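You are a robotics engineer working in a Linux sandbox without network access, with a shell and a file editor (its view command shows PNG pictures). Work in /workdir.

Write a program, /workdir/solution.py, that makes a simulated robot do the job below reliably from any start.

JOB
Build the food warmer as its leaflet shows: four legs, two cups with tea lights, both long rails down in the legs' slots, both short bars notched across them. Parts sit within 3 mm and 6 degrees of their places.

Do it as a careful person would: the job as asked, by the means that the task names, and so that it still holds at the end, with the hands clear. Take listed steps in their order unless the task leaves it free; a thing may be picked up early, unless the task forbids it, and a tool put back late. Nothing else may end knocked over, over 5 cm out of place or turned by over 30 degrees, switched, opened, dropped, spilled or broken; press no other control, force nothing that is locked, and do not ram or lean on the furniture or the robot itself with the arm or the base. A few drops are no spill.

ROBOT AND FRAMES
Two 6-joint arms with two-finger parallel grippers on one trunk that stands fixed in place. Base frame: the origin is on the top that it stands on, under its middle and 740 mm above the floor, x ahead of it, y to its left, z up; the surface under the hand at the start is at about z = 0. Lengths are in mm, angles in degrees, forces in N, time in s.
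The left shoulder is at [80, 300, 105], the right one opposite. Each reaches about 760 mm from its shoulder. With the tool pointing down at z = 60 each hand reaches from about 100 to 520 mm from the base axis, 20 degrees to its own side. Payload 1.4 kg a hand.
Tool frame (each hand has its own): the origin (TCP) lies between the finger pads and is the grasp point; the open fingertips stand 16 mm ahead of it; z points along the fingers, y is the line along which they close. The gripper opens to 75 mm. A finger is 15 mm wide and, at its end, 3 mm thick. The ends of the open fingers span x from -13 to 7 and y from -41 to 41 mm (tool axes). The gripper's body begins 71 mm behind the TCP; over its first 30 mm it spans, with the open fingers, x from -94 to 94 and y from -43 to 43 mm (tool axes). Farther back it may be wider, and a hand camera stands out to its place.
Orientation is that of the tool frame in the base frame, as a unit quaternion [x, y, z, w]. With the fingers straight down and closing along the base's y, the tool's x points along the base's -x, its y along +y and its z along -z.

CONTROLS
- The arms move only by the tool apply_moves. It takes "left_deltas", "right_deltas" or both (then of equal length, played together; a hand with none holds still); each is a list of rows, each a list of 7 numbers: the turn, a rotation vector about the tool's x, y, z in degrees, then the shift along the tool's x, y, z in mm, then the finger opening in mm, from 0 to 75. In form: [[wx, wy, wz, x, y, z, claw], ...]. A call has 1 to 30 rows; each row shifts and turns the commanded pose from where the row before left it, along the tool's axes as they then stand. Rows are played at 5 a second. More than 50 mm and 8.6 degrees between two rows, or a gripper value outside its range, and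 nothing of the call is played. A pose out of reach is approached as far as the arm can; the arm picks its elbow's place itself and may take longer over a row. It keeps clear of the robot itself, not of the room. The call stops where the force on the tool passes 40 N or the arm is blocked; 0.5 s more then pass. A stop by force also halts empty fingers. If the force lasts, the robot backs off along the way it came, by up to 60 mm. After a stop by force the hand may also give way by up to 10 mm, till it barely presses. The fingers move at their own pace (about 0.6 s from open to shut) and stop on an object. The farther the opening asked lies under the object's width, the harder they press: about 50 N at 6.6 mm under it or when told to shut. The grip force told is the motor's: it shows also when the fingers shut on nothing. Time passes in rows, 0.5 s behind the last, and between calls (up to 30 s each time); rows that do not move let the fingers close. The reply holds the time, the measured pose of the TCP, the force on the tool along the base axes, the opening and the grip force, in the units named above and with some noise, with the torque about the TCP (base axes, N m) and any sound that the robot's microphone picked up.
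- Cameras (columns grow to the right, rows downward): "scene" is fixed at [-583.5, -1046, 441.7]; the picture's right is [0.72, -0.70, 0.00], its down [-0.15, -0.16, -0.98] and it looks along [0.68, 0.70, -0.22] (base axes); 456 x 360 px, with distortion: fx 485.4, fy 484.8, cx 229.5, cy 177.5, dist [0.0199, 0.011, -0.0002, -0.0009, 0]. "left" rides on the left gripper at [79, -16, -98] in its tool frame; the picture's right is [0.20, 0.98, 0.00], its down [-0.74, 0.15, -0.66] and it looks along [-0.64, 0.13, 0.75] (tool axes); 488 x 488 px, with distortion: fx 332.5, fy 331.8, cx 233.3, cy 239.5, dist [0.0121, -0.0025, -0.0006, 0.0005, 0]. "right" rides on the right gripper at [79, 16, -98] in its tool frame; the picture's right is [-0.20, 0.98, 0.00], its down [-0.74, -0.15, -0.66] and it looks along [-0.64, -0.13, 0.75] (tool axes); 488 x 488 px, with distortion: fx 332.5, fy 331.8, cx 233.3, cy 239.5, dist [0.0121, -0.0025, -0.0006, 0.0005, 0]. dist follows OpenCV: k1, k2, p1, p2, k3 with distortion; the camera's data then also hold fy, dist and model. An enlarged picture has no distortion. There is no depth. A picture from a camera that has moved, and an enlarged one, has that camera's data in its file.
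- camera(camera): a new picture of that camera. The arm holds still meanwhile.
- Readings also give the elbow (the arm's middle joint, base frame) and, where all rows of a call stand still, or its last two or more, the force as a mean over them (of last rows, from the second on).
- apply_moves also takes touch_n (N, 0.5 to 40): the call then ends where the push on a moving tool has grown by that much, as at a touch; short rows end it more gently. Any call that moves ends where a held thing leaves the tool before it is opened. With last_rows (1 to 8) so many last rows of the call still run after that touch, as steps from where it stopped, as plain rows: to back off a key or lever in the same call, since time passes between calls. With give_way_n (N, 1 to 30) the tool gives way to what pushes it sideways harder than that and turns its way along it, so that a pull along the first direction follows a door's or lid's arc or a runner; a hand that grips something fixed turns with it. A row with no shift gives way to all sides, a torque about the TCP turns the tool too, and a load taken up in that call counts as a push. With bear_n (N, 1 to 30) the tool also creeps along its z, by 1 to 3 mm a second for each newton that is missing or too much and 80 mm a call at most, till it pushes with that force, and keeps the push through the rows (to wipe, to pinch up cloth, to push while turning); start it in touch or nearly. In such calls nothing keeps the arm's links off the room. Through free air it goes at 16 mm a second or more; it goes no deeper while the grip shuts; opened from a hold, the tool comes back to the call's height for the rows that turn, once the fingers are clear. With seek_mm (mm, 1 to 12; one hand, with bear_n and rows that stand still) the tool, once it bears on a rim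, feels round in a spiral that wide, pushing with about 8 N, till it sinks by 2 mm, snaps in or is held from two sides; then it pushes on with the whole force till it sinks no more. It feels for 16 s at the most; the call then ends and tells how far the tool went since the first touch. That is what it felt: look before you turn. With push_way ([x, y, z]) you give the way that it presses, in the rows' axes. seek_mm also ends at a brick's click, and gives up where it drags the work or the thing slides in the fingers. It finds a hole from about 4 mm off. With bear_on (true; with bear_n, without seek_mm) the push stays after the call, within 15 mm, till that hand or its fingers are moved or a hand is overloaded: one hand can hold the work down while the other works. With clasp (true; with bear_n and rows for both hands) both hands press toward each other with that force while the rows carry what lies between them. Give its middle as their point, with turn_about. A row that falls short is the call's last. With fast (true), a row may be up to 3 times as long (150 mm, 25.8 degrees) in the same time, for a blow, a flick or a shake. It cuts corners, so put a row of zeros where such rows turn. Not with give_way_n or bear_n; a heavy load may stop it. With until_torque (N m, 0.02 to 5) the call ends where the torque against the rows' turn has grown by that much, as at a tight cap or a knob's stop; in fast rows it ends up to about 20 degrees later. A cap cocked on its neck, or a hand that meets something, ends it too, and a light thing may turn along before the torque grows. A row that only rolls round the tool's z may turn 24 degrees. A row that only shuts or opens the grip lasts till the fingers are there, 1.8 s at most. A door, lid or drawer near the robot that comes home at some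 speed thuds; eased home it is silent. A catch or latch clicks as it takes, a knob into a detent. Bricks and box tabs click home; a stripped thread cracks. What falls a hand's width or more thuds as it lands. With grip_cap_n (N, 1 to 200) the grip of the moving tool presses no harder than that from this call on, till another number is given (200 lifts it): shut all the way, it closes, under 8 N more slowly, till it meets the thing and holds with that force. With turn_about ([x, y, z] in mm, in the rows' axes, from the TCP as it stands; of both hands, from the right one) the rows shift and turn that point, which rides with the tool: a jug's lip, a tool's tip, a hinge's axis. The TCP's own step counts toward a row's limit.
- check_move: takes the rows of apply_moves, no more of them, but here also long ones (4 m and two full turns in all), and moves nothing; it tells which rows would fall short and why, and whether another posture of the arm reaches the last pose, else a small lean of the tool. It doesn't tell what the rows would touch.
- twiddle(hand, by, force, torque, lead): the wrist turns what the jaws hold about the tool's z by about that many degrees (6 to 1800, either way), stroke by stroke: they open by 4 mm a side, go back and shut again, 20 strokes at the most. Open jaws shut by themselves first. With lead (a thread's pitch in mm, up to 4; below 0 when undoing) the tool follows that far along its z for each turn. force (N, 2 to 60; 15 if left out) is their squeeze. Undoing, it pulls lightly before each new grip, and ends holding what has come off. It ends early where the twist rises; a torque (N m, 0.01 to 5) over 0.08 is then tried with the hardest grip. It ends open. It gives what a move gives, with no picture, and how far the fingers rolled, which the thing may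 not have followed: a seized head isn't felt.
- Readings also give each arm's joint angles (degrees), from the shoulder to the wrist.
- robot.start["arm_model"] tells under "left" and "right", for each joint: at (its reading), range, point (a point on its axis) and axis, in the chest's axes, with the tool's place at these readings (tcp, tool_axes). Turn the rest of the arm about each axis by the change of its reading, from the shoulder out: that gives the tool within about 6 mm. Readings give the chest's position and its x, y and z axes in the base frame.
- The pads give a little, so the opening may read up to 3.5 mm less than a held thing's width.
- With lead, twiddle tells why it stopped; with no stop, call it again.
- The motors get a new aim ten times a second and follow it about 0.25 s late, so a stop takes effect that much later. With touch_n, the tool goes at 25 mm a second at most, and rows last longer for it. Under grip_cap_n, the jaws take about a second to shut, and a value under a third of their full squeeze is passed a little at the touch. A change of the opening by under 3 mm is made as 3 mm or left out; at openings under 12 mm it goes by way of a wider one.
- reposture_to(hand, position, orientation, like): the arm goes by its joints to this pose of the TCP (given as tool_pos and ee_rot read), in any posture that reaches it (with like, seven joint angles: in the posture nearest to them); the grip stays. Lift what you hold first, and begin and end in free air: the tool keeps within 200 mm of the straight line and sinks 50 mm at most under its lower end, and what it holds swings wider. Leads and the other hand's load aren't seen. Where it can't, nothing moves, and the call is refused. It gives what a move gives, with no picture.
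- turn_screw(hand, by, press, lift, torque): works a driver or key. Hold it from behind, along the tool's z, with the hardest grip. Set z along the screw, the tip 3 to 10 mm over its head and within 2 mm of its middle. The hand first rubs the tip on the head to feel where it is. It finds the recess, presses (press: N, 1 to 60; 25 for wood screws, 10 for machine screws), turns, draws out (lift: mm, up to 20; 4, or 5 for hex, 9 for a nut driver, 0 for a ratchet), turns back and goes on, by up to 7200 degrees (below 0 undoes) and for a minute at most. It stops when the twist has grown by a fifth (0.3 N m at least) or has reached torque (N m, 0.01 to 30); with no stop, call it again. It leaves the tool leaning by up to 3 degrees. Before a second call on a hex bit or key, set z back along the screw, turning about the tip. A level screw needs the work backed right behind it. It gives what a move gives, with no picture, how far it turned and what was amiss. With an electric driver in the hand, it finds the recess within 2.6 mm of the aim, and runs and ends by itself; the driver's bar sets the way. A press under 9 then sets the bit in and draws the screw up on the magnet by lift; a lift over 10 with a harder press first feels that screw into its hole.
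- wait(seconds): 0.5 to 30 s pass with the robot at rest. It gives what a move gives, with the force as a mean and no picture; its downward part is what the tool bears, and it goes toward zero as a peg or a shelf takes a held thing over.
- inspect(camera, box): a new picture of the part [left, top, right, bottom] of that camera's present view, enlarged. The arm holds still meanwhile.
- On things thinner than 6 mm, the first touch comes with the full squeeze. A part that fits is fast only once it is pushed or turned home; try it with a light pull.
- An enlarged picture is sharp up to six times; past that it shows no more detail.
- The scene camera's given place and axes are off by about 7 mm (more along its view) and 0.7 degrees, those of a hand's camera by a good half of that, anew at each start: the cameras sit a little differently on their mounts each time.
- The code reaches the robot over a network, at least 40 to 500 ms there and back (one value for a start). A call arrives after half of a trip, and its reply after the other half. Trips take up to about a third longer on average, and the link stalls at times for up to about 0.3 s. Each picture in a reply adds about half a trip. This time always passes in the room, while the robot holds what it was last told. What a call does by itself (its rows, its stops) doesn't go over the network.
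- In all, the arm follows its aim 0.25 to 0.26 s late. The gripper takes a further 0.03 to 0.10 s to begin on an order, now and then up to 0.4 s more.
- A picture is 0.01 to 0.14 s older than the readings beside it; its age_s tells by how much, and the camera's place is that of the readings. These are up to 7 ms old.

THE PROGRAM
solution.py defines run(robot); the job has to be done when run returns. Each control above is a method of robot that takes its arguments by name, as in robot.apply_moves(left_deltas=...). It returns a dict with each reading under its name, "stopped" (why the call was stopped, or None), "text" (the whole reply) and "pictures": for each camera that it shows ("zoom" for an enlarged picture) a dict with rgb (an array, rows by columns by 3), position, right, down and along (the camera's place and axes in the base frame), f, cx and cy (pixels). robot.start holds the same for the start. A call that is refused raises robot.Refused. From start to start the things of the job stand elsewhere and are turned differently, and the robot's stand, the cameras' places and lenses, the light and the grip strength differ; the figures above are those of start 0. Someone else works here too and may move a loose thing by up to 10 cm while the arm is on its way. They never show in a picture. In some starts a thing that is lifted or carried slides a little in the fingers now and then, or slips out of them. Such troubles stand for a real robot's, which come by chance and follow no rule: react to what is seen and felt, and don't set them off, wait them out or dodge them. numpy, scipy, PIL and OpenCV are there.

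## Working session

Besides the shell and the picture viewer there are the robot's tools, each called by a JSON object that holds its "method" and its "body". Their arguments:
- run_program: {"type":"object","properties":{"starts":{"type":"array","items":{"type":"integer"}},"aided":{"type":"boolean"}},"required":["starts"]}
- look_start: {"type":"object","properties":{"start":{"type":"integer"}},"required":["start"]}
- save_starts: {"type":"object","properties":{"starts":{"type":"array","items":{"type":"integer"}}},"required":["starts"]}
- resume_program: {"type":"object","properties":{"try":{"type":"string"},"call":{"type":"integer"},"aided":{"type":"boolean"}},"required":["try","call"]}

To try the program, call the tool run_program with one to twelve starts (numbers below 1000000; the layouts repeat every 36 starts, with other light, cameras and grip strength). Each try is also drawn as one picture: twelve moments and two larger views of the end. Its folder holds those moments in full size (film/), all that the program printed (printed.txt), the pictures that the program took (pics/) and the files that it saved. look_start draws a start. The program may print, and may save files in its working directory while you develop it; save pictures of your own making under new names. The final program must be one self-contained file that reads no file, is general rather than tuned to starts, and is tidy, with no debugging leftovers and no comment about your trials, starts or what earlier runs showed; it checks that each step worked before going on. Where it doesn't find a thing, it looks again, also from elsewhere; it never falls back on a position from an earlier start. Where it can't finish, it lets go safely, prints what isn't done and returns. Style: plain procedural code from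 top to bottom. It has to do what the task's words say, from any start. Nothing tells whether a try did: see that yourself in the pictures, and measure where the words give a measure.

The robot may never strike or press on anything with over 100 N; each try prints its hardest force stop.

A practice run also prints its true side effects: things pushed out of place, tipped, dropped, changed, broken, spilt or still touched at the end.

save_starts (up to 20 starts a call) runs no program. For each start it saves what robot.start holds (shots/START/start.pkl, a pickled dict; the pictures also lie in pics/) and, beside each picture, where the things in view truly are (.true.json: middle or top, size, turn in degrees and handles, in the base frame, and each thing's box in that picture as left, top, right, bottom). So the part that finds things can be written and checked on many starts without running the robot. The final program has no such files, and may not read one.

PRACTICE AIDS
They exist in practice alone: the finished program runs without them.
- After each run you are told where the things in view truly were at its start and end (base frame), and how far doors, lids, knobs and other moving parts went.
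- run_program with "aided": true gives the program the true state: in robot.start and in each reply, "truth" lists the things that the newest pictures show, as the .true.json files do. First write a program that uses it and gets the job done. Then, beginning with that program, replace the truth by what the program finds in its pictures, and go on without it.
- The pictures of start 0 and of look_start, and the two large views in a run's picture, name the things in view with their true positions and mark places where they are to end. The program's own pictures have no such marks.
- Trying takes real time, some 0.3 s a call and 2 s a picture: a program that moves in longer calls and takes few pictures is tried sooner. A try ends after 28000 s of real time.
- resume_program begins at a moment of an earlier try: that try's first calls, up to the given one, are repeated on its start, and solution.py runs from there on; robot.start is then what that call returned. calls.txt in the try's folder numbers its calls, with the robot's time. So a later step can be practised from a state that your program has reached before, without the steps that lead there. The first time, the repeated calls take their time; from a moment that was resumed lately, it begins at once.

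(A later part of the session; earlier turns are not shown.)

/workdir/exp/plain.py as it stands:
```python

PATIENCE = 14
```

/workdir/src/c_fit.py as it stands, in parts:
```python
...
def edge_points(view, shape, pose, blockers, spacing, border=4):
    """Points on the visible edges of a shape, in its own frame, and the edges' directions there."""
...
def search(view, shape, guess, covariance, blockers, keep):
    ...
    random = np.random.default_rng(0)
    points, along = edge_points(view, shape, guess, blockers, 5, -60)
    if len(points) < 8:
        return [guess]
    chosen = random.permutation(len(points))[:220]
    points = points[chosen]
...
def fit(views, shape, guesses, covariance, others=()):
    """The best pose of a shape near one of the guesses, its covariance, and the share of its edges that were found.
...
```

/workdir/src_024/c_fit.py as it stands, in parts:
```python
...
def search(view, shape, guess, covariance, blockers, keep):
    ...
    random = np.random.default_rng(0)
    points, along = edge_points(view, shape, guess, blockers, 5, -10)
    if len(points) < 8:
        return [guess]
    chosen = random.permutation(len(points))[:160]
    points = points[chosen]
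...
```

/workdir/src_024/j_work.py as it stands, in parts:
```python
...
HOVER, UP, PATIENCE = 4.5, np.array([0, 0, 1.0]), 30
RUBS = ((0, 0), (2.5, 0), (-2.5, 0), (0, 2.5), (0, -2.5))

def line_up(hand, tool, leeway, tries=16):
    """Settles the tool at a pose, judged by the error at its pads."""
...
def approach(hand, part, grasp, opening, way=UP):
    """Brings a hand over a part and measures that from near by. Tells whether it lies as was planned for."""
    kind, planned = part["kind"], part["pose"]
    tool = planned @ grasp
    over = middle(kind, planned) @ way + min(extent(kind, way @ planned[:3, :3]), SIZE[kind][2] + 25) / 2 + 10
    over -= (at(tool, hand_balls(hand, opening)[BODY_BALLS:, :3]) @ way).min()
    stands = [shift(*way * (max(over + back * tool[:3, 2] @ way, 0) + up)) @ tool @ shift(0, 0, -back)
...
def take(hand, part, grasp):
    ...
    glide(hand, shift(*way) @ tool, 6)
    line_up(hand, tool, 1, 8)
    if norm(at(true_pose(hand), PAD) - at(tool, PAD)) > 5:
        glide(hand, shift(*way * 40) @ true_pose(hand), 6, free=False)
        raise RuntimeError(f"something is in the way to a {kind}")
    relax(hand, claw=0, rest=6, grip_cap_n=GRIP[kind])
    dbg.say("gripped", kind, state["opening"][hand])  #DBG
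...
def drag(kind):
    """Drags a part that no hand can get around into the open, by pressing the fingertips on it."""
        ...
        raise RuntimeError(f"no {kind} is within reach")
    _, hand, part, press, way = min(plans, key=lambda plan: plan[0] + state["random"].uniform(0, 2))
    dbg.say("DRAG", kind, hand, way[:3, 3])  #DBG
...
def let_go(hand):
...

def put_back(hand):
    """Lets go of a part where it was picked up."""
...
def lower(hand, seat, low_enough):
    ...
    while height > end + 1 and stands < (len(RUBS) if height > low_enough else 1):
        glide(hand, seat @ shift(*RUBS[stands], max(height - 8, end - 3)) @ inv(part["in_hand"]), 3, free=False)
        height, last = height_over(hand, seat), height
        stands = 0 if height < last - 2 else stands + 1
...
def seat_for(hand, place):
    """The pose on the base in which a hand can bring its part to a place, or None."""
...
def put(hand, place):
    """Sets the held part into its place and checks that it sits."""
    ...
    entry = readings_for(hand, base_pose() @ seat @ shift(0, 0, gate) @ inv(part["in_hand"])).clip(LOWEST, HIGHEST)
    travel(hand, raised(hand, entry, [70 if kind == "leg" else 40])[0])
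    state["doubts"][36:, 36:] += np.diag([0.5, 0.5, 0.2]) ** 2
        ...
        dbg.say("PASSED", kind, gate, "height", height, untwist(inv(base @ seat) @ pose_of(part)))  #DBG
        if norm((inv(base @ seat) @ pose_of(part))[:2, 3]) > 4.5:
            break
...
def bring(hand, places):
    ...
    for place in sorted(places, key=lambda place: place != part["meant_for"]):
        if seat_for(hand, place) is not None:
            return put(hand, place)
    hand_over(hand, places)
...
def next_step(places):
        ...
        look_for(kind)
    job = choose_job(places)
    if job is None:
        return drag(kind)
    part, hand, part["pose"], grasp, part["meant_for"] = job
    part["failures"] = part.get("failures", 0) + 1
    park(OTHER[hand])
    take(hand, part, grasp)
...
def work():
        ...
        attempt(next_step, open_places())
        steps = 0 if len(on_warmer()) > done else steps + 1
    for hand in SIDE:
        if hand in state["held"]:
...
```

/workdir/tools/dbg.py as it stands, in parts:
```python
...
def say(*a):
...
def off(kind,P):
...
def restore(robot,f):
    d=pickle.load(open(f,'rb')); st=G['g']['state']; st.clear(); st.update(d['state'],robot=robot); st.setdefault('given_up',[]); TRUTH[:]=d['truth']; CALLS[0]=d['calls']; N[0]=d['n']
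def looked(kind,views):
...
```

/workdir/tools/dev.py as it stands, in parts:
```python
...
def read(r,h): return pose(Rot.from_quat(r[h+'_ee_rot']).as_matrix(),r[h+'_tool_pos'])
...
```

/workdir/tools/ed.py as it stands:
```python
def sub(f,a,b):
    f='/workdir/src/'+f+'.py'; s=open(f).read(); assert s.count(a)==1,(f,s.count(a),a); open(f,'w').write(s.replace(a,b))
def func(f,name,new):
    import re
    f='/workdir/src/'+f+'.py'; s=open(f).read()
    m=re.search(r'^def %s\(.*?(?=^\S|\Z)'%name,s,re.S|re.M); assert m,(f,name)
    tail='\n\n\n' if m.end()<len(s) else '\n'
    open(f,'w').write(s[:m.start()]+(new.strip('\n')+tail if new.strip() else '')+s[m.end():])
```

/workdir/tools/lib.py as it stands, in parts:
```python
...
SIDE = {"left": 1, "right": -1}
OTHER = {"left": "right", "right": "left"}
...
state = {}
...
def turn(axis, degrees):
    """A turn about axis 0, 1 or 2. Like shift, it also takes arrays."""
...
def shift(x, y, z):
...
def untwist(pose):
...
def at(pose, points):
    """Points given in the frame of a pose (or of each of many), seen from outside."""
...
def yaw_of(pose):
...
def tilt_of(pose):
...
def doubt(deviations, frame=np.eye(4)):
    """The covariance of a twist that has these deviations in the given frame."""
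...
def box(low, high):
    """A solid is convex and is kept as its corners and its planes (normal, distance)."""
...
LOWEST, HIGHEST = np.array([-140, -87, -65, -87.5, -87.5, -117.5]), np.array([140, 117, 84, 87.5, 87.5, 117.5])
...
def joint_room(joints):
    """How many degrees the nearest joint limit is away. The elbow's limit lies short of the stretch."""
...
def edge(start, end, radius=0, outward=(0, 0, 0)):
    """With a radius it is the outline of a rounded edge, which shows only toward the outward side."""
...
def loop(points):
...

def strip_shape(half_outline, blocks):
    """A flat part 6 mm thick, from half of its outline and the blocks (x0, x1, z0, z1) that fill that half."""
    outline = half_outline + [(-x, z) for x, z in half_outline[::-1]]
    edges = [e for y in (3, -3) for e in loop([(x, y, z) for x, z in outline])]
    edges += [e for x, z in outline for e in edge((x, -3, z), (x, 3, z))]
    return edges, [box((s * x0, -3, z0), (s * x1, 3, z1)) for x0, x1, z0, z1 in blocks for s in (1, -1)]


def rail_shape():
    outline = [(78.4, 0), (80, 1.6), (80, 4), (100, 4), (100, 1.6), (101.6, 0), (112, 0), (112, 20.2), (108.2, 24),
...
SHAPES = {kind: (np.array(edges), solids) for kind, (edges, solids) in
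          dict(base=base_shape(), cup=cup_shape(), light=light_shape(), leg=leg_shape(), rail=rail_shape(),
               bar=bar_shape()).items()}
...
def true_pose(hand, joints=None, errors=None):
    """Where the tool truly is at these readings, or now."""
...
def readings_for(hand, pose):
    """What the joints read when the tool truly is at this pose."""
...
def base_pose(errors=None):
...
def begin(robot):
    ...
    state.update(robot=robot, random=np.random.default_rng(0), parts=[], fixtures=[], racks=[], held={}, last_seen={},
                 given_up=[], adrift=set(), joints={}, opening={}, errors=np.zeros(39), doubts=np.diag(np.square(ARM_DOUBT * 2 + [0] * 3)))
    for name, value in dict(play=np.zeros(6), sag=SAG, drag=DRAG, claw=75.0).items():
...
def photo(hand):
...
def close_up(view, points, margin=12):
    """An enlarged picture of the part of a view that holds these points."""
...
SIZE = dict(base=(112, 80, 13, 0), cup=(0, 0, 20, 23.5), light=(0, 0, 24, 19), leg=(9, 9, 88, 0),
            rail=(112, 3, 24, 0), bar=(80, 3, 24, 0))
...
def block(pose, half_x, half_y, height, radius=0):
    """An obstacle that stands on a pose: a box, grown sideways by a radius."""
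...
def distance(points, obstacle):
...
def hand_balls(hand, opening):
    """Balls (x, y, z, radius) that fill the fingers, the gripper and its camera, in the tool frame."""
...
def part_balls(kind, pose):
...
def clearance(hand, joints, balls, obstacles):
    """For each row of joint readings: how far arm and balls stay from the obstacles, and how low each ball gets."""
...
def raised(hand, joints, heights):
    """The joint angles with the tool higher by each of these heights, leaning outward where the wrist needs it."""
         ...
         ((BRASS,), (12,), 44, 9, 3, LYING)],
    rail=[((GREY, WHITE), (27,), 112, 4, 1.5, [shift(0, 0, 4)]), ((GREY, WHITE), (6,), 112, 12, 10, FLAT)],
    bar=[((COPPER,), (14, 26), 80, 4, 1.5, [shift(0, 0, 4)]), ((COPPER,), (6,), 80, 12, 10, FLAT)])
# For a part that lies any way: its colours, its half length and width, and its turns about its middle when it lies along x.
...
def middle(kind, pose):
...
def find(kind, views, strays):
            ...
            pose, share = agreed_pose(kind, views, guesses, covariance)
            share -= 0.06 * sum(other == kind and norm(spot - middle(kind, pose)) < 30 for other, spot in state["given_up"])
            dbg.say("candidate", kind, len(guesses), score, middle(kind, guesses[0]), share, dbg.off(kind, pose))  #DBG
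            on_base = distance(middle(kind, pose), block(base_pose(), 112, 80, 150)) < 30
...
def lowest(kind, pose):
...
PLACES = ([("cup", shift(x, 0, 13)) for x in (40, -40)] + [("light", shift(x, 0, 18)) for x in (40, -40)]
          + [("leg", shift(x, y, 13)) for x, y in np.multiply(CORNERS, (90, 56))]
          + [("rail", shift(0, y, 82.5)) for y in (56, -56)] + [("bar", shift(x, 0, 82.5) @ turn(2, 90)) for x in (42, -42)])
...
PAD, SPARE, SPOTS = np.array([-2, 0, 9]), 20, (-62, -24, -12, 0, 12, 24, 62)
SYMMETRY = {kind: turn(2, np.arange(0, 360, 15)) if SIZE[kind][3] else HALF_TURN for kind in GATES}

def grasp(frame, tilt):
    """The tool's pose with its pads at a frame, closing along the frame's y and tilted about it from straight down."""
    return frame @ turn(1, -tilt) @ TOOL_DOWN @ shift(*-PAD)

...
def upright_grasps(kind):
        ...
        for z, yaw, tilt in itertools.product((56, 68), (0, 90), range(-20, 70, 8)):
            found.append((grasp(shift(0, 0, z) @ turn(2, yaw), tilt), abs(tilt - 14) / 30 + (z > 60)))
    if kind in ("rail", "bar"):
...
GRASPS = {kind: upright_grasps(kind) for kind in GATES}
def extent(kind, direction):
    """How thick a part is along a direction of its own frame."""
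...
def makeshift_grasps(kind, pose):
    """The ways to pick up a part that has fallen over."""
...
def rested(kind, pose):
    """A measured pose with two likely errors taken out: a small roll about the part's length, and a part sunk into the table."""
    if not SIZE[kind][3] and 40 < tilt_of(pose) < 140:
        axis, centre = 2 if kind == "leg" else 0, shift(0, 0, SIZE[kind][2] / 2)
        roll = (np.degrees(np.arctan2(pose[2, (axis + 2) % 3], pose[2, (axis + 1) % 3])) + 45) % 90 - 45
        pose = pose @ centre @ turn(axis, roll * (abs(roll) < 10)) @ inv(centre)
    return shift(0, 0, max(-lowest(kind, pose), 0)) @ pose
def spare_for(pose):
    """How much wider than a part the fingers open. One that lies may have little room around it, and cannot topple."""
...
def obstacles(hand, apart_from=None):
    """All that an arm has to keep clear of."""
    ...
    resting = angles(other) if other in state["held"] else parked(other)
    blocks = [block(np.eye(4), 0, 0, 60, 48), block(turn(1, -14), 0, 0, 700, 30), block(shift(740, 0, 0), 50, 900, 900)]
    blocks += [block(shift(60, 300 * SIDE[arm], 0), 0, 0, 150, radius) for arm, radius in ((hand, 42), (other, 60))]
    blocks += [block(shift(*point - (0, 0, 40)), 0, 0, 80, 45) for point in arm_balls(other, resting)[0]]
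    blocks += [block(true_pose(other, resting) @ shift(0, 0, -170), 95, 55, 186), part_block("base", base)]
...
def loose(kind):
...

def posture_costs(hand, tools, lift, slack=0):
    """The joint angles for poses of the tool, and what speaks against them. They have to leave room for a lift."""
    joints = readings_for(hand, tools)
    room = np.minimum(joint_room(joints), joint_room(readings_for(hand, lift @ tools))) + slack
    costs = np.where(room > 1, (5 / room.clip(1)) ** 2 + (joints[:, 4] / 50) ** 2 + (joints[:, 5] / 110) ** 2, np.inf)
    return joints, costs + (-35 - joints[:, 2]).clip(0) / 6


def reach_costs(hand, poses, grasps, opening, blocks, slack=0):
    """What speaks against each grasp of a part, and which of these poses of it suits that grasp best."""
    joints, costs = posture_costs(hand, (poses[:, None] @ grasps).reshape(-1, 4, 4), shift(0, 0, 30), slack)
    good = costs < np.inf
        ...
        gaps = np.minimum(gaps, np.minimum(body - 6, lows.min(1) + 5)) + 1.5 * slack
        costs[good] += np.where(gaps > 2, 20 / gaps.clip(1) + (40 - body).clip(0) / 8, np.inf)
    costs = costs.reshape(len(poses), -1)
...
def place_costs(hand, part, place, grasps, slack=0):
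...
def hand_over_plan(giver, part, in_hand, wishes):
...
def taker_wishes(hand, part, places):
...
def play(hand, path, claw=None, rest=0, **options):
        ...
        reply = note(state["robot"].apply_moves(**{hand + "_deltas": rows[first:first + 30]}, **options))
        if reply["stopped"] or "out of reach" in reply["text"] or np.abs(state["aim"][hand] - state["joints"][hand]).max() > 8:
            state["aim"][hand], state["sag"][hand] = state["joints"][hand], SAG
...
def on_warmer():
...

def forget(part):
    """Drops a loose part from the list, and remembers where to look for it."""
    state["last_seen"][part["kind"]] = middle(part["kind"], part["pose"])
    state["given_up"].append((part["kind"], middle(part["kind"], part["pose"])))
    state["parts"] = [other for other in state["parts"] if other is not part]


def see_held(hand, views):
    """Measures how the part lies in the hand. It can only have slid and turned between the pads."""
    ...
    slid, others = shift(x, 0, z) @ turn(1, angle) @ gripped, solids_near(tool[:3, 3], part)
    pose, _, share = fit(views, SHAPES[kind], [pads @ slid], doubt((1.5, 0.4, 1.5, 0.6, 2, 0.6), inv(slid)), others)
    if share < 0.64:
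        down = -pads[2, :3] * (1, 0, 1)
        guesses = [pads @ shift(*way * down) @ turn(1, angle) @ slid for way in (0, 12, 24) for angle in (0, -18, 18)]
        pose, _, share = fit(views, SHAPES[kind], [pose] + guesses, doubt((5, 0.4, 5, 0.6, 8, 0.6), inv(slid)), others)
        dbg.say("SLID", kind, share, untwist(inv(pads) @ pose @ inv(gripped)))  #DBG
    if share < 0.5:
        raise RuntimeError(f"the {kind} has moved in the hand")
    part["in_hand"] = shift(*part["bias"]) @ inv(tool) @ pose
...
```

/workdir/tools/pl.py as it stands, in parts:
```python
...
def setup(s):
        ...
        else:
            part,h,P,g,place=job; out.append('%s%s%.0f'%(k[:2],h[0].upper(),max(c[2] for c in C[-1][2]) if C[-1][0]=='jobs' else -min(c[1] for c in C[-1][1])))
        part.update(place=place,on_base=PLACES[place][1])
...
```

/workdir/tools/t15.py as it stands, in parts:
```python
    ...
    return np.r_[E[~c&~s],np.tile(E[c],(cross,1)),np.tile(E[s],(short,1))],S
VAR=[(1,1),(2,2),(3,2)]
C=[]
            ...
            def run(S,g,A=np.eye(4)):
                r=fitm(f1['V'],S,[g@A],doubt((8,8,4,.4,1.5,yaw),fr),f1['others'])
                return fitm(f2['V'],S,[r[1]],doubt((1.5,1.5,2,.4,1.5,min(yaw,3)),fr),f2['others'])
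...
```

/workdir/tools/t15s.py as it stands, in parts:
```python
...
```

```bash
cd /workdir; python - <<'E'
import sys; sys.path.insert(0,'tools')
from ed import *
sub('c_fit','edge_points(view, shape, guess, blockers, 5, -60)','edge_points(view, shape, guess, blockers, 5, -10)')
sub('c_fit','random.permutation(len(points))[:220]','random.permutation(len(points))[:160]')
E
python tools/build.py exp/plain.py; python - <<'E'
s=open('/workdir/tools/t15.py').read()
s=s.replace("r=fitm(f1['V'],S,[g@A],doubt((8,8,4,.4,1.5,yaw),fr)","r=fitm(f1['V'],S,g@A@shift(np.arange(-3,4)*5,0,0),doubt((2.5,8,4,.4,1.5,yaw),fr)").replace('VAR=[(1,1),(2,2),(3,2)]','VAR=[(1,1),(3,2)]')
open('/workdir/tools/t15.py','w').write(s)
E
(timeout 570 python tools/t15.py 0 > /tmp/a.txt & timeout 570 python tools/t15.py 1 > /tmp/b.txt; wait); python tools/t15s.py
```

```text
84
wrong [15. 10.]
flip [[0.77 0.63]
 [0.88 0.79]
 [0.94 0.92]]
share [[0.67 0.63]
 [0.69 0.67]
 [0.77 0.73]]
[('024_start1', '468', 1), ('024_start8', '437', 1), ('024_start8', '441', 2), ('024_start13', '468', 1), ('024_start15', '378', 1), ('024_start15', '382', 1), ('024_start15', '394', 1), ('024_start15', '398', 1), ('024_start15', '412', 1)]
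```

```bash
cd /workdir; python - <<'E'
import sys; sys.path.insert(0,'tools')
from ed import *
# models
func('b_models','strip_shape','''
def strip_shape(half_outline, blocks):
    """A flat part 6 mm thick, from half of its outline and the blocks (x0, x1, z0, z1) that fill that half.
    The short edges count several times over, since they alone tell where it is along its length."""
    outline = half_outline + [(-x, z) for x, z in half_outline[::-1]]
    edges = [e for y in (3, -3) for e in loop([(x, y, z) for x, z in outline])]
    edges += [e for e in edges if abs(e[5] - e[2]) > 3] + 3 * [e for x, z in outline for e in edge((x, -3, z), (x, 3, z))]
    return edges, [box((s * x0, -3, z0), (s * x1, 3, z1)) for x0, x1, z0, z1 in blocks for s in (1, -1)]
''')
# finder
sub('f_find','(27,), 112, 4, 1.5,','(27,), 112, 4, 0.5,')
sub('f_find','(14, 26), 80, 4, 1.5,','(14, 26), 80, 4, 0.5,')
sub('f_find','''            share -= 0.06 * sum(other == kind and norm(spot - middle(kind, pose)) < 30 for other, spot in state["given_up"])
''','''            share -= 0.05 * min(sum(other == kind and norm(spot - middle(kind, pose)) < 30 for other, spot in state["given_up"]), 3)
''')
# looking
func('i_look','sight','''
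def lengthwise(kind, pose, step):
    """Guesses along a long part, since a fit does not slide far that way."""
    return list(pose @ shift(step * np.array([0, -1, 1, -2, 2, -3, 3] if SIZE[kind][0] > 50 else [0]), 0, 0))


def sight(hand, part, spread):
    """Measures a loose part that should be in sight, within about so many mm of where it was.
    A slim part is taken not to stand on its head, and a thin one not to lean by itself."""
    kind, pose = part["kind"], part["pose"]
    others, guesses = solids_near(middle(kind, pose), part), lengthwise(kind, pose, 2 + spread / 3)
    view = photo(hand)
    yaw = 0.1 if SIZE[kind][3] else spread * min(30 / SIZE[kind][0], 1)
    roll = 0.4 if kind in ("rail", "bar") and tilt_of(pose) < 10 else 1.5
    frame = inv(pose) @ shift(*middle(kind, pose)) @ turn(2, yaw_of(pose) if kind in ("rail", "bar") else 0)
    covariance = doubt((spread / len(guesses) ** 0.5, spread, spread / 2, roll, 1.5, yaw), frame)
    pose, _, share = fit([view], SHAPES[kind], guesses, covariance, others)
    points = seen_points(view, kind, pose)
    if len(points):
        guesses = [alike for alike in pose @ np.array(ALIKE[kind]) if SIZE[kind][3] or tilt_of(alike) < 140]
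        covariance = doubt((1.5, 1.5, 2, roll, 1.5, min(yaw, 3)), frame)
        pose, _, share = fit([view, close_up(view, points)], SHAPES[kind], guesses, covariance, others)
    dbg.say("sight", share, dbg.off(kind, pose))  #DBG
    if share < ENOUGH[kind]:
        forget(part)
        raise RuntimeError(f"a {kind} is no longer where it was")
    part["pose"] = pose
''')
func('i_look','forget','''
def forget(part):
    """Drops a part from the list unless it is held, and remembers where to look for it."""
    if all(part is not held for held in state["held"].values()):
        state["last_seen"][part["kind"]] = middle(part["kind"], part["pose"])
        state["given_up"].append((part["kind"], middle(part["kind"], part["pose"])))
        state["parts"] = [other for other in state["parts"] if other is not part]
''')
sub('i_look','''doubt((1.5, 0.4, 1.5, 0.6, 2, 0.6), inv(slid)), others)
    if share < 0.64:
        down = -pads[2, :3] * (1, 0, 1)
        guesses = [pads @ shift(*way * down) @ turn(1, angle) @ slid for way in (0, 12, 24) for angle in (0, -18, 18)]
        pose, _, share = fit(views, SHAPES[kind], [pose] + guesses, doubt((5, 0.4, 5, 0.6, 8, 0.6), inv(slid)), others)
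        dbg.say("SLID", kind, share, untwist(inv(pads) @ pose @ inv(gripped)))  #DBG
''','''doubt((1.5, 0.3, 1.5, 0.4, 2, 0.4), inv(slid)), others)
    if share < 0.68:
        down = -pads[2, :3] * (1, 0, 1)
        guesses = [pads @ shift(*way * down) @ turn(1, angle) @ slid for way in (0, 12, 24) for angle in (0, -18, 18)]
        moved, _, moved_share = fit(views, SHAPES[kind], guesses + lengthwise(kind, pose, 4),
                                    doubt((4, 0.3, 5, 0.4, 8, 0.4), inv(slid)), others)
        if moved_share > share + 0.04:
            pose, share = moved, moved_share
            dbg.say("SLID", kind, share, untwist(inv(pads) @ pose @ inv(gripped)))  #DBG
''')
sub('i_look','    if share < 0.5:\n        raise RuntimeError(f"the {kind} has moved','    if share < 0.45:\n        raise RuntimeError(f"the {kind} has moved')
# planning
sub('g_plan','''    if not SIZE[kind][3] and 40 < tilt_of(pose) < 140:
        axis, centre = 2 if kind == "leg" else 0, shift(0, 0, SIZE[kind][2] / 2)
''','''    axis, centre = 2 if kind == "leg" else 0, shift(0, 0, SIZE[kind][2] / 2)
    if not SIZE[kind][3] and abs(pose[2, axis]) < 0.75:
''')
sub('g_plan','abs(tilt - 14) / 30 + (z > 60)))','abs(tilt - 14) / 30 + (z > 60) + max(tilt - 35, 0) / 6))')
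sub('g_plan','block(np.eye(4), 0, 0, 60, 48), block(turn(1, -14), 0, 0, 700, 30)','block(np.eye(4), 0, 0, 80, 64), block(turn(1, -14), 0, 0, 700, 45)')
sub('g_plan','''    blocks += [block(shift(60, 300 * SIDE[arm], 0), 0, 0, 150, radius) for arm, radius in ((hand, 42), (other, 60))]
    blocks += [block(shift(*point - (0, 0, 40)), 0, 0, 80, 45)''','''    blocks += [block(shift(60, 300 * side, 0), 0, 0, 150, 72) for side in (1, -1)]
    blocks += [block(shift(*point - (0, 0, 45)), 0, 0, 90, 55)''')
func('g_plan','posture_costs','''
def posture_costs(hand, tools, lift, slack=0):
    """The joint angles for poses of the tool, and what speaks against them: joints near their ends (also after a lift),
    a long reach, and likeness to what has been tried in vain."""
    joints = readings_for(hand, tools)
    room = np.minimum(joint_room(joints), joint_room(readings_for(hand, lift @ tools))) + slack
    costs = np.where(room > 1, (5 / room.clip(1)) ** 2 + (joints[:, 4] / 50) ** 2 + (joints[:, 5] / 110) ** 2, np.inf)
    reach = norm(tools[:, :2, 3] - (60, 300 * SIDE[hand]), axis=1)
    costs += (-35 - joints[:, 2]).clip(0) / 6 + ((reach - 520).clip(0) / 25) ** 2
    return joints, costs + sum(3 / (1 + (norm(joints - tried, axis=1) / 20) ** 2) for arm, tried in state["tried"] if arm == hand)
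''')
func('g_plan','choose_job','''
def cost_of(plan):
    return plan[0]


def choose_job(places):
    """The part, hand, pose of the part and grasp that suit the most awkward of these places best, and that place.
    Where no hand can well bring a part there by itself, the job may be to pass it to the other hand."""
    kind = PLACES[places[0]][0]
    jobs, detours = {place: [] for place in places}, []
    in_the_way = [part for part in loose(kind) if distance(middle(kind, part["pose"]), block(base_pose(), 112, 80, 150)) < 5]
    for part, hand in itertools.product(in_the_way or loose(kind), SIDE):
        part["pose"] = rested(kind, part["pose"])
        upright = tilt_of(part["pose"]) < 40
        grasps, drawbacks = GRASPS[kind] if upright else makeshift_grasps(kind, part["pose"])
        costs, poses = reach_costs(hand, part["pose"] @ (SYMMETRY[kind] if upright else np.eye(4)[None]), grasps,
                                   extent(kind, grasps[0, :3, 1]) + spare_for(part["pose"]), obstacles(hand, part))
        costs += drawbacks
        detours += [(costs[i], part, hand, poses[i], grasps[i]) for i in np.argsort(costs)[:40]]
        for place in places:
            total = costs + place_costs(hand, part, place, grasps)[0]
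            best = total.argmin()
            jobs[place] += [(total[best], part, hand, poses[best], grasps[best], place)] * int(total[best] < np.inf)
    job, planned = max((min(found, key=cost_of) for found in jobs.values() if found), key=cost_of, default=(np.inf,)), 0
    dbg.say("jobs", kind, [(min(f, key=cost_of)[2], p, round(min(f, key=cost_of)[0], 1)) for p, f in jobs.items() if f])  #DBG
    for cost, part, hand, pose, tool in sorted(detours, key=cost_of):
        if cost + 13 < job[0] and planned < 12:
            cost += 6 + hand_over_plan(hand, part, inv(tool), taker_wishes(OTHER[hand], part, places))[0]
            job, planned = min(job, (cost, part, hand, pose, tool, OTHER[hand]), key=cost_of), planned + (cost < np.inf)
    if len(job) > 1 and job[5] in SIDE: dbg.say("detours", kind, [(job[2], round(job[0], 1))])  #DBG
    return job[1:]
''')
# moving
sub('h_move','.max() > 8:','.max() > 15:')
# work
sub('j_work','RUBS = ((0, 0), (2.5, 0), (-2.5, 0), (0, 2.5), (0, -2.5))','RUBS = ((0, 0, 0), (2.5, 0, 1), (-2.5, 0, -1), (0, 2.5, 1), (0, -2.5, -1))')
sub('j_work','''        glide(hand, seat @ shift(*RUBS[stands], max(height - 8, end - 3)) @ inv(part["in_hand"]), 3, free=False)
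''','''        x, y, spin = RUBS[stands]
        rubbed = shift(x, y, max(height - 8, end - 3)) @ turn(2, 4 * spin * (part["kind"] == "leg"))
        glide(hand, seat @ rubbed @ inv(part["in_hand"]), 3, free=False)
''')
sub('j_work','''    line_up(hand, tool, 1, 8)
    if norm(at(true_pose(hand), PAD) - at(tool, PAD)) > 5:
        glide(hand, shift(*way * 40) @ true_pose(hand), 6, free=False)
        raise''','''    if (at(true_pose(hand), PAD) - at(tool, PAD)) @ way < 5.5:
        line_up(hand, tool, 1, 4)
    if norm(at(true_pose(hand), PAD) - at(tool, PAD)) > 5:
        glide(hand, shift(*way * 40) @ true_pose(hand), 6, free=False)
        forget(part)
        raise''')
sub('j_work','''way * 40)
        raise RuntimeError(f"the fingers missed''','''way * 40)
        forget(part)
        raise RuntimeError(f"the fingers missed''')
sub('j_work','''    kind, planned = part["kind"], part["pose"]
    tool = planned @ grasp
''','''    kind, planned = part["kind"], part["pose"]
    tool = planned @ grasp
    state["tried"].append((hand, readings_for(hand, tool)))
''')
sub('j_work','min(plans, key=lambda plan: plan[0] + state["random"].uniform(0, 2))','min(plans, key=cost_of)')
func('j_work','put_back','''
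def put_down(hand):
    """Lets go of a part where it was picked up, or else at a free spot of the table."""
    part, blocks = state["held"][hand], obstacles(hand)
    kind, origin = part["kind"], part["origin"]
    x, y, yaw = state["random"].uniform((150, -330, 0), (470, 330, 360), (400, 3)).T
    spots = shift(x, y, 0) @ turn(2, yaw)
    spots = np.r_[spots, spots @ shift(*-origin[:2, 3], -lowest(kind, origin)) @ origin]
    points = at(spots, part_balls(kind, np.eye(4))[:, :3])
    gaps = np.min([distance(points, other).min(1) for other in blocks], 0)
    for poses in (origin[None], spots[gaps > min(70, gaps.max() - 15)]):
        costs, poses = reach_costs(hand, poses, inv(part["in_hand"])[None], part["width"] + 12, blocks, slack=3)
        if costs[0] < np.inf:
            tool = poses[0] @ inv(part["in_hand"])
            travel(hand, raised(hand, readings_for(hand, tool).clip(LOWEST, HIGHEST), [45])[0])
            glide(hand, tool, 4, free=False)
            return let_go(hand)
    raise RuntimeError(f"there is no place to put a {kind} down")
''')
s=open('src/j_work.py').read().replace('put_back','put_down'); open('src/j_work.py','w').write(s)
sub('j_work','''    travel(hand, raised(hand, entry, [70''','''    state["tried"].append((hand, entry))
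    travel(hand, raised(hand, entry, [70''')
sub('j_work','[:2, 3]) > 4.5:','[:2, 3]) > max(4.5, gate / 3):')
sub('j_work','''        if seat_for(hand, place) is not None:
            return put(hand, place)''','''        if part["meant_for"] != OTHER[hand] and seat_for(hand, place) is not None:
            return put(hand, place)''')
sub('j_work','''    if job is None:
        return drag(kind)
    part, hand, part["pose"], grasp, part["meant_for"] = job
    part["failures"] = part.get("failures", 0) + 1
''','''    if not job:
        return drag(kind)
    part, hand, part["pose"], grasp, part["meant_for"] = job
''')
sub('j_work','''        steps = 0 if len(on_warmer()) > done else steps + 1
''','''        steps += 1
        if len(on_warmer()) > done:
            steps, state["tried"] = 0, []
''')
sub('d_arm','given_up=[], adrift','given_up=[], tried=[], adrift')
E
sed -i "s/st.setdefault('given_up',\[\])/st.setdefault('given_up',[]); st.setdefault('tried',[])/" tools/dbg.py
python - <<'E'
s=open('/workdir/tools/pl.py').read()
s=s.replace("if job is None:","if not job:").replace("else -min(c[1] for c in C[-1][1])))","else -C[-1][2][0][1]))\n            if place in SIDE: place=pl[0]")
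open('/workdir/tools/pl.py','w').write(s)
E
python tools/build.py exp/plain.py; (python tools/pl.py $(seq 0 17) > /tmp/a.txt & python tools/pl.py $(seq 18 35) > /tmp/b.txt; wait); cat /tmp/a.txt /tmp/b.txt
```

```text
0 far346 vp[6, 6] cuR4 cuL4 liL6 liR6 leL3 leL2 leL2 leL2 raL3 raR4 baR3 baL2 1s
1 far339 vp[6, 6] cuL4 cuR4 liL6 liL6 leL8 leL2 leL2 leL2 raL2 raR5 baL4 baR3 1s
2 far412 vp[4, 6] cuL4 cuL4 liL6 liL6 leL3 leL2 leL2 leL2 raL5 raL5 baL2 baR2 1s
3 far383 vp[6, 6] cuL4 cuL4 liL6 liR6 leL2 leL2 leL2 leL2 raR3 raR2 baR3 baL2 1s
4 far373 vp[0, 6] cuL4 cuL6 liL6 liL6 leL2 leL2 leL2 leL2 raL10 raL5 baL2 baL4 1s
5 far333 vp[6, 6] cuL4 cuL4 liL6 liL6 leL2 leL2 leL2 leL2 raL2 raR2 baL2 baL3 1s
6 far313 vp[6, 6] cuL4 cuL4 liR5 liL6 leL2 leL2 leL2 leL2 raR3 raR-18 baL2 baR3 4s
7 far311 vp[6, 6] cuL4 cuR4 liR5 liL6 leL3 leL2 leL2 leL2 raR4 raR4 baL2 baR4 1s
8 far389 vp[6, 6] cuL4 cuL4 liL6 liL7 leL3 leL2 leL2 leL2 raL2 raR5 baL2 baR2 1s
9 far320 vp[6, 6] cuL4 cuL4 liL5 liL6 leL3 leL2 leL2 leL2 raR3 raL3 baL3 baL3 1s
10 far351 vp[6, 6] cuL5 cuL5 liL6 liR6 leL3 leL2 leL2 leL2 raL5 raR3 baR3 baL5 1s
11 far395 vp[6, 6] cuL4 cuL4 liL6 liL6 leL2 leL2 leL2 leL2 raL2 raL2 baL5 baL7 1s
12 far340 vp[6, 6] cuL4 cuR5 liL5 liL6 leL2 leL2 leL2 leL2 raR3 raR4 baL4 baL5 1s
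13 far334 vp[6, 6] cuR4 cup:NONE liL6 liL6 leL4 leL2 leL2 leL2 raR3 raL5 baR4 baR3 1s
14 far300 vp[6, 6] cuL4 cup:NONE liR5 liL6 leL2 leL2 leL2 leL2 raR4 raR-21 baL3 baR3 2s
15 far387 vp[6, 6] cuL4 cuL5 liL6 liL6 leL2 leL2 leL2 leL2 raR4 raR2 baL2 baL9 1s
16 far365 vp[6, 6] cuL4 cuL4 liL5 liL6 leL2 leL2 leL2 leL2 raR2 raR3 baR4 baR3 1s
17 far321 vp[6, 6] cuL4 cup:NONE liL6 liL6 leL9 leL2 leL2 leL2 raR9 raR3 baL8 baR3 1s
18 far365 vp[6, 6] cuL4 cuL5 liL6 liL5 leL4 leL2 leL2 leL2 raR6 raR3 baL4 baR4 1s
19 far329 vp[6, 6] cuL4 cup:NONE liL6 liL6 leL3 leL2 leL2 leL2 raR4 raR3 baL3 baR3 1s
20 far318 vp[6, 6] cuL4 cup:NONE liL6 liL6 leL2 leL2 leL2 leL2 raL4 raL5 baL8 baL4 1s
21 far371 vp[6, 6] cuL4 cup:NONE liL5 liL6 leL3 leL2 leL3 leL4 raL3 raR3 baL2 baR2 1s
22 far410 vp[6, 6] cuL4 cuL8 liL5 liL6 leL3 leL2 leL2 leL2 raL3 raL4 baL3 baL3 1s
23 far366 vp[6, 6] cuL4 cuL4 liL6 liL6 leL3 leL2 leL2 leL2 raL2 raR4 baR3 baR3 1s
24 far408 vp[6, 6] cuL4 cuL7 liL6 liL6 leL2 leL2 leL2 leL2 raL2 raL4 baL9 baL4 1s
25 far345 vp[6, 6] cuL4 cuL4 liL6 liR6 leL3 leL2 leL2 leL2 raL2 raR4 baR4 baR3 1s
26 far508 vp[6, 6] cuL5 cuL5 liL6 liL6 leL12 leL4 leL2 leL2 raL3 raL16 baL12 baL8 2s
27 far344 vp[6, 6] cuL4 cuL4 liL6 liL6 leL3 leL2 leL2 leL2 raL2 raR7 baL5 baR4 1s
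28 far393 vp[6, 6] cuL4 cup:NONE liR5 light:NONE leL3 leL2 leL2 leL2 raR4 raR4 baR5 baL-21 1s
29 far377 vp[6, 6] cuR4 cuL4 liR6 liL6 leL3 leL2 leL2 leL2 raL3 raR3 baR4 baR3 1s
30 far344 vp[6, 6] cuL4 cuL4 liL5 liL6 leL2 leL2 leL2 leL2 raL2 raL2 baL5 baL5 1s
31 far419 vp[6, 6] cuL4 cuL4 liL6 liL6 leL3 leL2 leL2 leL2 raL2 raR6 baL3 baL3 1s
32 far329 vp[6, 6] cuL5 cuL4 liL5 liL6 leL2 leL2 leL2 leL3 raL3 raL9 baL4 baL3 1s
33 far322 vp[6, 6] cuL4 cuL7 liL6 liL6 leL2 leL2 leL2 leL2 raL5 raR4 baL3 baR3 1s
34 far328 vp[6, 6] cuL4 cuL4 liL6 light:NONE leL2 leL2 leL2 leL2 raL3 raR2 baL2 baL6 1s
35 far384 vp[6, 6] cuL4 cup:NONE liL5 liL6 leL3 leL2 leL2 leL2 raR5 raR5 baR3 baL3 1s
```

```bash
cd /workdir; python - <<'E'
import sys; sys.path.insert(0,'tools')
from ed import *
sub('g_plan','''    blocks = [block(np.eye(4), 0, 0, 80, 64), block(turn(1, -14), 0, 0, 700, 45), block(shift(740, 0, 0), 50, 900, 900)]
    blocks += [block(shift(60, 300 * side, 0), 0, 0, 150, 72) for side in (1, -1)]
''','''    blocks = TRUNK + [block(shift(740, 0, 0), 50, 900, 900)]
''')
sub('g_plan','''

def grasp(frame''','''TRUNK = [block(np.eye(4), 0, 0, 60, 48), block(turn(1, -14), 0, 0, 700, 30)]
TRUNK += [block(shift(60, 300 * side, 0), 0, 0, 150, 55) for side in (1, -1)]


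def grasp(frame''')
sub('g_plan','''        costs[good] += np.where(gaps > 2,''','''        costs[good] += (30 - clearance(hand, joints[good], hand_balls(hand, opening), TRUNK)[0]).clip(0) / 5
        costs[good] += np.where(gaps > 2,''')
E
python tools/build.py exp/plain.py; (python tools/pl.py $(seq 0 17) > /tmp/a.txt & python tools/pl.py $(seq 18 35) > /tmp/b.txt; wait); cat /tmp/a.txt /tmp/b.txt | grep -E "NONE|-|[LR](9|1[0-9]|2[0-9])"; cat tools/fs.py | head -30
```

```text
4 far373 vp[0, 6] cuL4 cuL6 liL6 liL6 leL2 leL2 leL2 leL2 raL10 raL5 baL3 baL4 1s
6 far313 vp[6, 6] cuL4 cuL4 liR5 liL6 leL2 leL2 leL2 leL2 raR3 raR-18 baL2 baR3 4s
13 far334 vp[6, 6] cuR4 cup:NONE liL6 liL6 leL4 leL2 leL2 leL2 raR3 raL5 baR4 baR3 1s
14 far300 vp[6, 6] cuL4 cup:NONE liR5 liL6 leL2 leL2 leL2 leL2 raR4 raR-21 baL2 baR3 2s
15 far387 vp[6, 6] cuL4 cuL5 liL6 liL6 leL2 leL2 leL2 leL2 raR4 raR2 baL2 baL9 1s
17 far321 vp[6, 6] cuL4 cup:NONE liL6 liL6 leL9 leL2 leL2 leL2 raR9 raR3 baL8 baR3 1s
19 far329 vp[6, 6] cuL4 cuL9 liL6 liL6 leL3 leL2 leL2 leL2 raR4 raR3 baL3 baR3 1s
20 far318 vp[6, 6] cuL4 cup:NONE liL6 liL6 leL2 leL2 leL2 leL2 raL4 raL4 baL8 baL4 1s
21 far371 vp[6, 6] cuL4 cup:NONE liL5 liL6 leL3 leL2 leL3 leL4 raL3 raR3 baL2 baR2 1s
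24 far408 vp[6, 6] cuL4 cuL7 liL6 liL6 leL2 leL2 leL2 leL2 raL2 raL4 baL9 baL3 1s
26 far508 vp[6, 6] cuL5 cuL5 liL6 liL6 leL12 leL4 leL2 leL2 raL3 raL16 baL12 baL5 2s
28 far393 vp[6, 6] cuL4 cup:NONE liR5 light:NONE leL3 leL2 leL2 leL2 raR4 raR4 baR5 baL-20 1s
31 far419 vp[6, 6] cuL4 cuL4 liL6 liL6 leL3 leL2 leL2 leL2 raL2 raL12 baL3 baR3 1s
34 far328 vp[6, 6] cuL4 cuL4 liL6 liL11 leL2 leL2 leL2 leL2 raL3 raR2 baL2 baL6 1s
35 far384 vp[6, 6] cuL4 cup:NONE liL5 liL6 leL3 leL2 leL2 leL2 raR5 raR5 baR3 baL3 1s
from sv import *
def lsv(f):
    d=pickle.load(open(f,'rb')); state.clear(); state.update(d['state']); state.setdefault('racks',[]); state.setdefault('given_mount',state['mount'])
    V=[locate_view(dbg.unpack(v)) for v in d['views']]; return d,V
if __name__=='__main__':
  strays=sys.argv[1]=='1'
  for r in sys.argv[2:]:
    d,V=lsv(f'runs/{r}/surveyed.pkl'); dbg.TRUTH[:]=d['truth']; state['parts']=[]; t=time.time(); out=[]
    for kind in GATES: find(kind,V,strays)
    bad=[]
    for p in state['parts']:
        T=[t_ for t_ in d['truth'] if dbg.kind_of(t_)==p['kind']]; m=middle(p['kind'],p['pose'])
        e=min([norm(m-t_['centre']) for t_ in T] or [99])
        if e>12 or tilt_of(p['pose'])>6: bad.append(dbg.off(p['kind'],p['pose']))
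    print(r,len(state['parts']),'%.0fs'%(time.time()-t),bad,flush=True)
```

```bash
cd /workdir; cat > tools/t17.py <<'E'
from pl import *
import lib
for s in (13,14,17,20,21,28,35):
    setup(s)
    for part in loose('cup')+loose('light'):
        k=part['kind']; out=[]
        for h in SIDE:
            G=GRASPS[k][0]; O=obstacles(h,part); op=extent(k,G[0,:3,1])+20
            c=reach_costs(h,part['pose']@SYMMETRY[k],G,op,O)[0].min()
            c2=[reach_costs(h,part['pose']@SYMMETRY[k],G,op,[o for i,o in enumerate(O) if i not in ex])[0].min() for ex in ([0,1],[2,3],range(5,17))]
            out.append('%s %.1f %s'%(h,c,np.array(c2)))
        if norm(part['pose'][:2,3])<260 or part['pose'][0,3]<150: print(s,k,part['pose'][:2,3],*out)
E
python tools/t17.py
```

```text
13 cup [  64. -143.] left 1.6 [1.63 1.63 1.63] right 1.6 [1.63 1.63 1.63]
13 light [ 72. 148.] left 1.2 [1.16 1.16 1.16] right 1.2 [1.18 1.18 1.08]
14 cup [168. 193.] left 1.6 [1.62 1.62 1.62] right 1.5 [1.52 1.52 1.52]
14 light [150.  67.] left 1.1 [1.06 1.06 1.06] right 1.0 [1.04 1.04 1.04]
17 cup [ 180. -117.] left 1.5 [1.52 1.52 1.52] right 1.5 [1.55 1.55 1.55]
17 light [191.  44.] left 1.1 [1.06 1.06 1.06] right 1.0 [1.05 1.05 1.05]
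28 light [207. -91.] left 1.0 [1.05 1.05 1.05] right 1.1 [1.06 1.06 1.06]
```

```bash
cd /workdir; (timeout 570 python tools/fs.py 0 024_start{1,11,12,13,14,15} 022_start0 > /tmp/a.txt & timeout 570 python tools/fs.py 0 024_start{2,4,5,6,8,9} 022_start7 > /tmp/b.txt; wait); cat /tmp/a.txt /tmp/b.txt
```

```text
024_start1 12 24s []
024_start11 12 22s []
024_start12 12 19s ['leg(437,286) e[-6. 12.  7.] y-90 t0']
024_start13 12 24s ['cup(157,211) e[-12.  -1.  -1.] y0 t0', 'light(489,127) e[-13.   3.  -3.] y0 t0', 'light(60,145) e[-12.  -3.  -2.] y0 t0']
024_start14 12 21s ['rail(441,-251) e[-8. -6. -3.] y-1 t112', 'bar(316,-271) e[-9. -8. -3.] y-1 t0']
024_start15 12 22s ['leg(393,306) e[11.  2.  7.] y89 t0', 'leg(386,358) e[ 8. -9. -6.] y-2 t1']
024_start2 12 21s ['cup(501,453) e[-7. 12. -2.] y0 t0', 'leg(370,357) e[ 4. 10.  8.] y88 t1']
024_start4 12 20s ['cup(561,544) e[ 21. -18.  -2.] y0 t0', 'cup(475,472) e[ 14. -20.  -8.] y0 t0', 'light(236,520) e[20. -8. -3.] y0 t0', 'light(48,496) e[19. -1. -4.] y0 t0', 'leg(405,597) e[ 21. -12.  -2.] y-3 t1', 'leg(402,530) e[ 17. -15.  -4.] y-3 t0', 'leg(342,595) e[ 22. -13.  -1.] y-2 t1', 'leg(343,542) e[22. -2.  6.] y84 t1', 'rail(412,56) e[  5. -17.  -1.] y-2 t0', 'bar(534,265) e[  7. -26.  -3.] y-2 t0']
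024_start5 12 21s []
024_start6 12 22s ['rail(452,-240) e[ -0. -10.  -0.] y-1 t90']
024_start8 12 24s ['leg(382,198) e[13. -4.  3.] y88 t0', 'leg(317,202) e[12. -3. -0.] y-1 t1']
024_start9 12 22s ['light(431,252) e[  5. -11.  -4.] y0 t0', 'leg(297,407) e[11. -6. -1.] y1 t1', 'leg(360,417) e[10. -7. -2.] y-2 t1', 'rail(495,42) e[  2. -14.   2.] y-1 t0']Traceback (most recent call last):
  File "/workdir/tools/fs.py", line 9, in <module>
    for kind in GATES: find(kind,V,strays)
                       ~~~~^^^^^^^^^^^^^^^
  File "/workdir/tools/lib.py", line 835, in find
    share -= 0.05 * min(sum(other == kind and norm(spot - middle(kind, pose)) < 30 for other, spot in state["given_up"]), 3)
                                                                                                      ~~~~~^^^^^^^^^^^^
KeyError: 'given_up'
Traceback (most recent call last):
  File "/workdir/tools/fs.py", line 9, in <module>
    for kind in GATES: find(kind,V,strays)
                       ~~~~^^^^^^^^^^^^^^^
  File "/workdir/tools/lib.py", line 835, in find
    share -= 0.05 * min(sum(other == kind and norm(spot - middle(kind, pose)) < 30 for other, spot in state["given_up"]), 3)
                                                                                                      ~~~~~^^^^^^^^^^^^
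KeyError: 'given_up'
```

```bash
cd /workdir; python tools/build.py exp/plain.py; rm -rf src_026; cp -r src src_026; du -sh runs; df -h . | tail -1
```

```text
8.4G	runs
/dev/vda        252G   10G   72G  13% /
```

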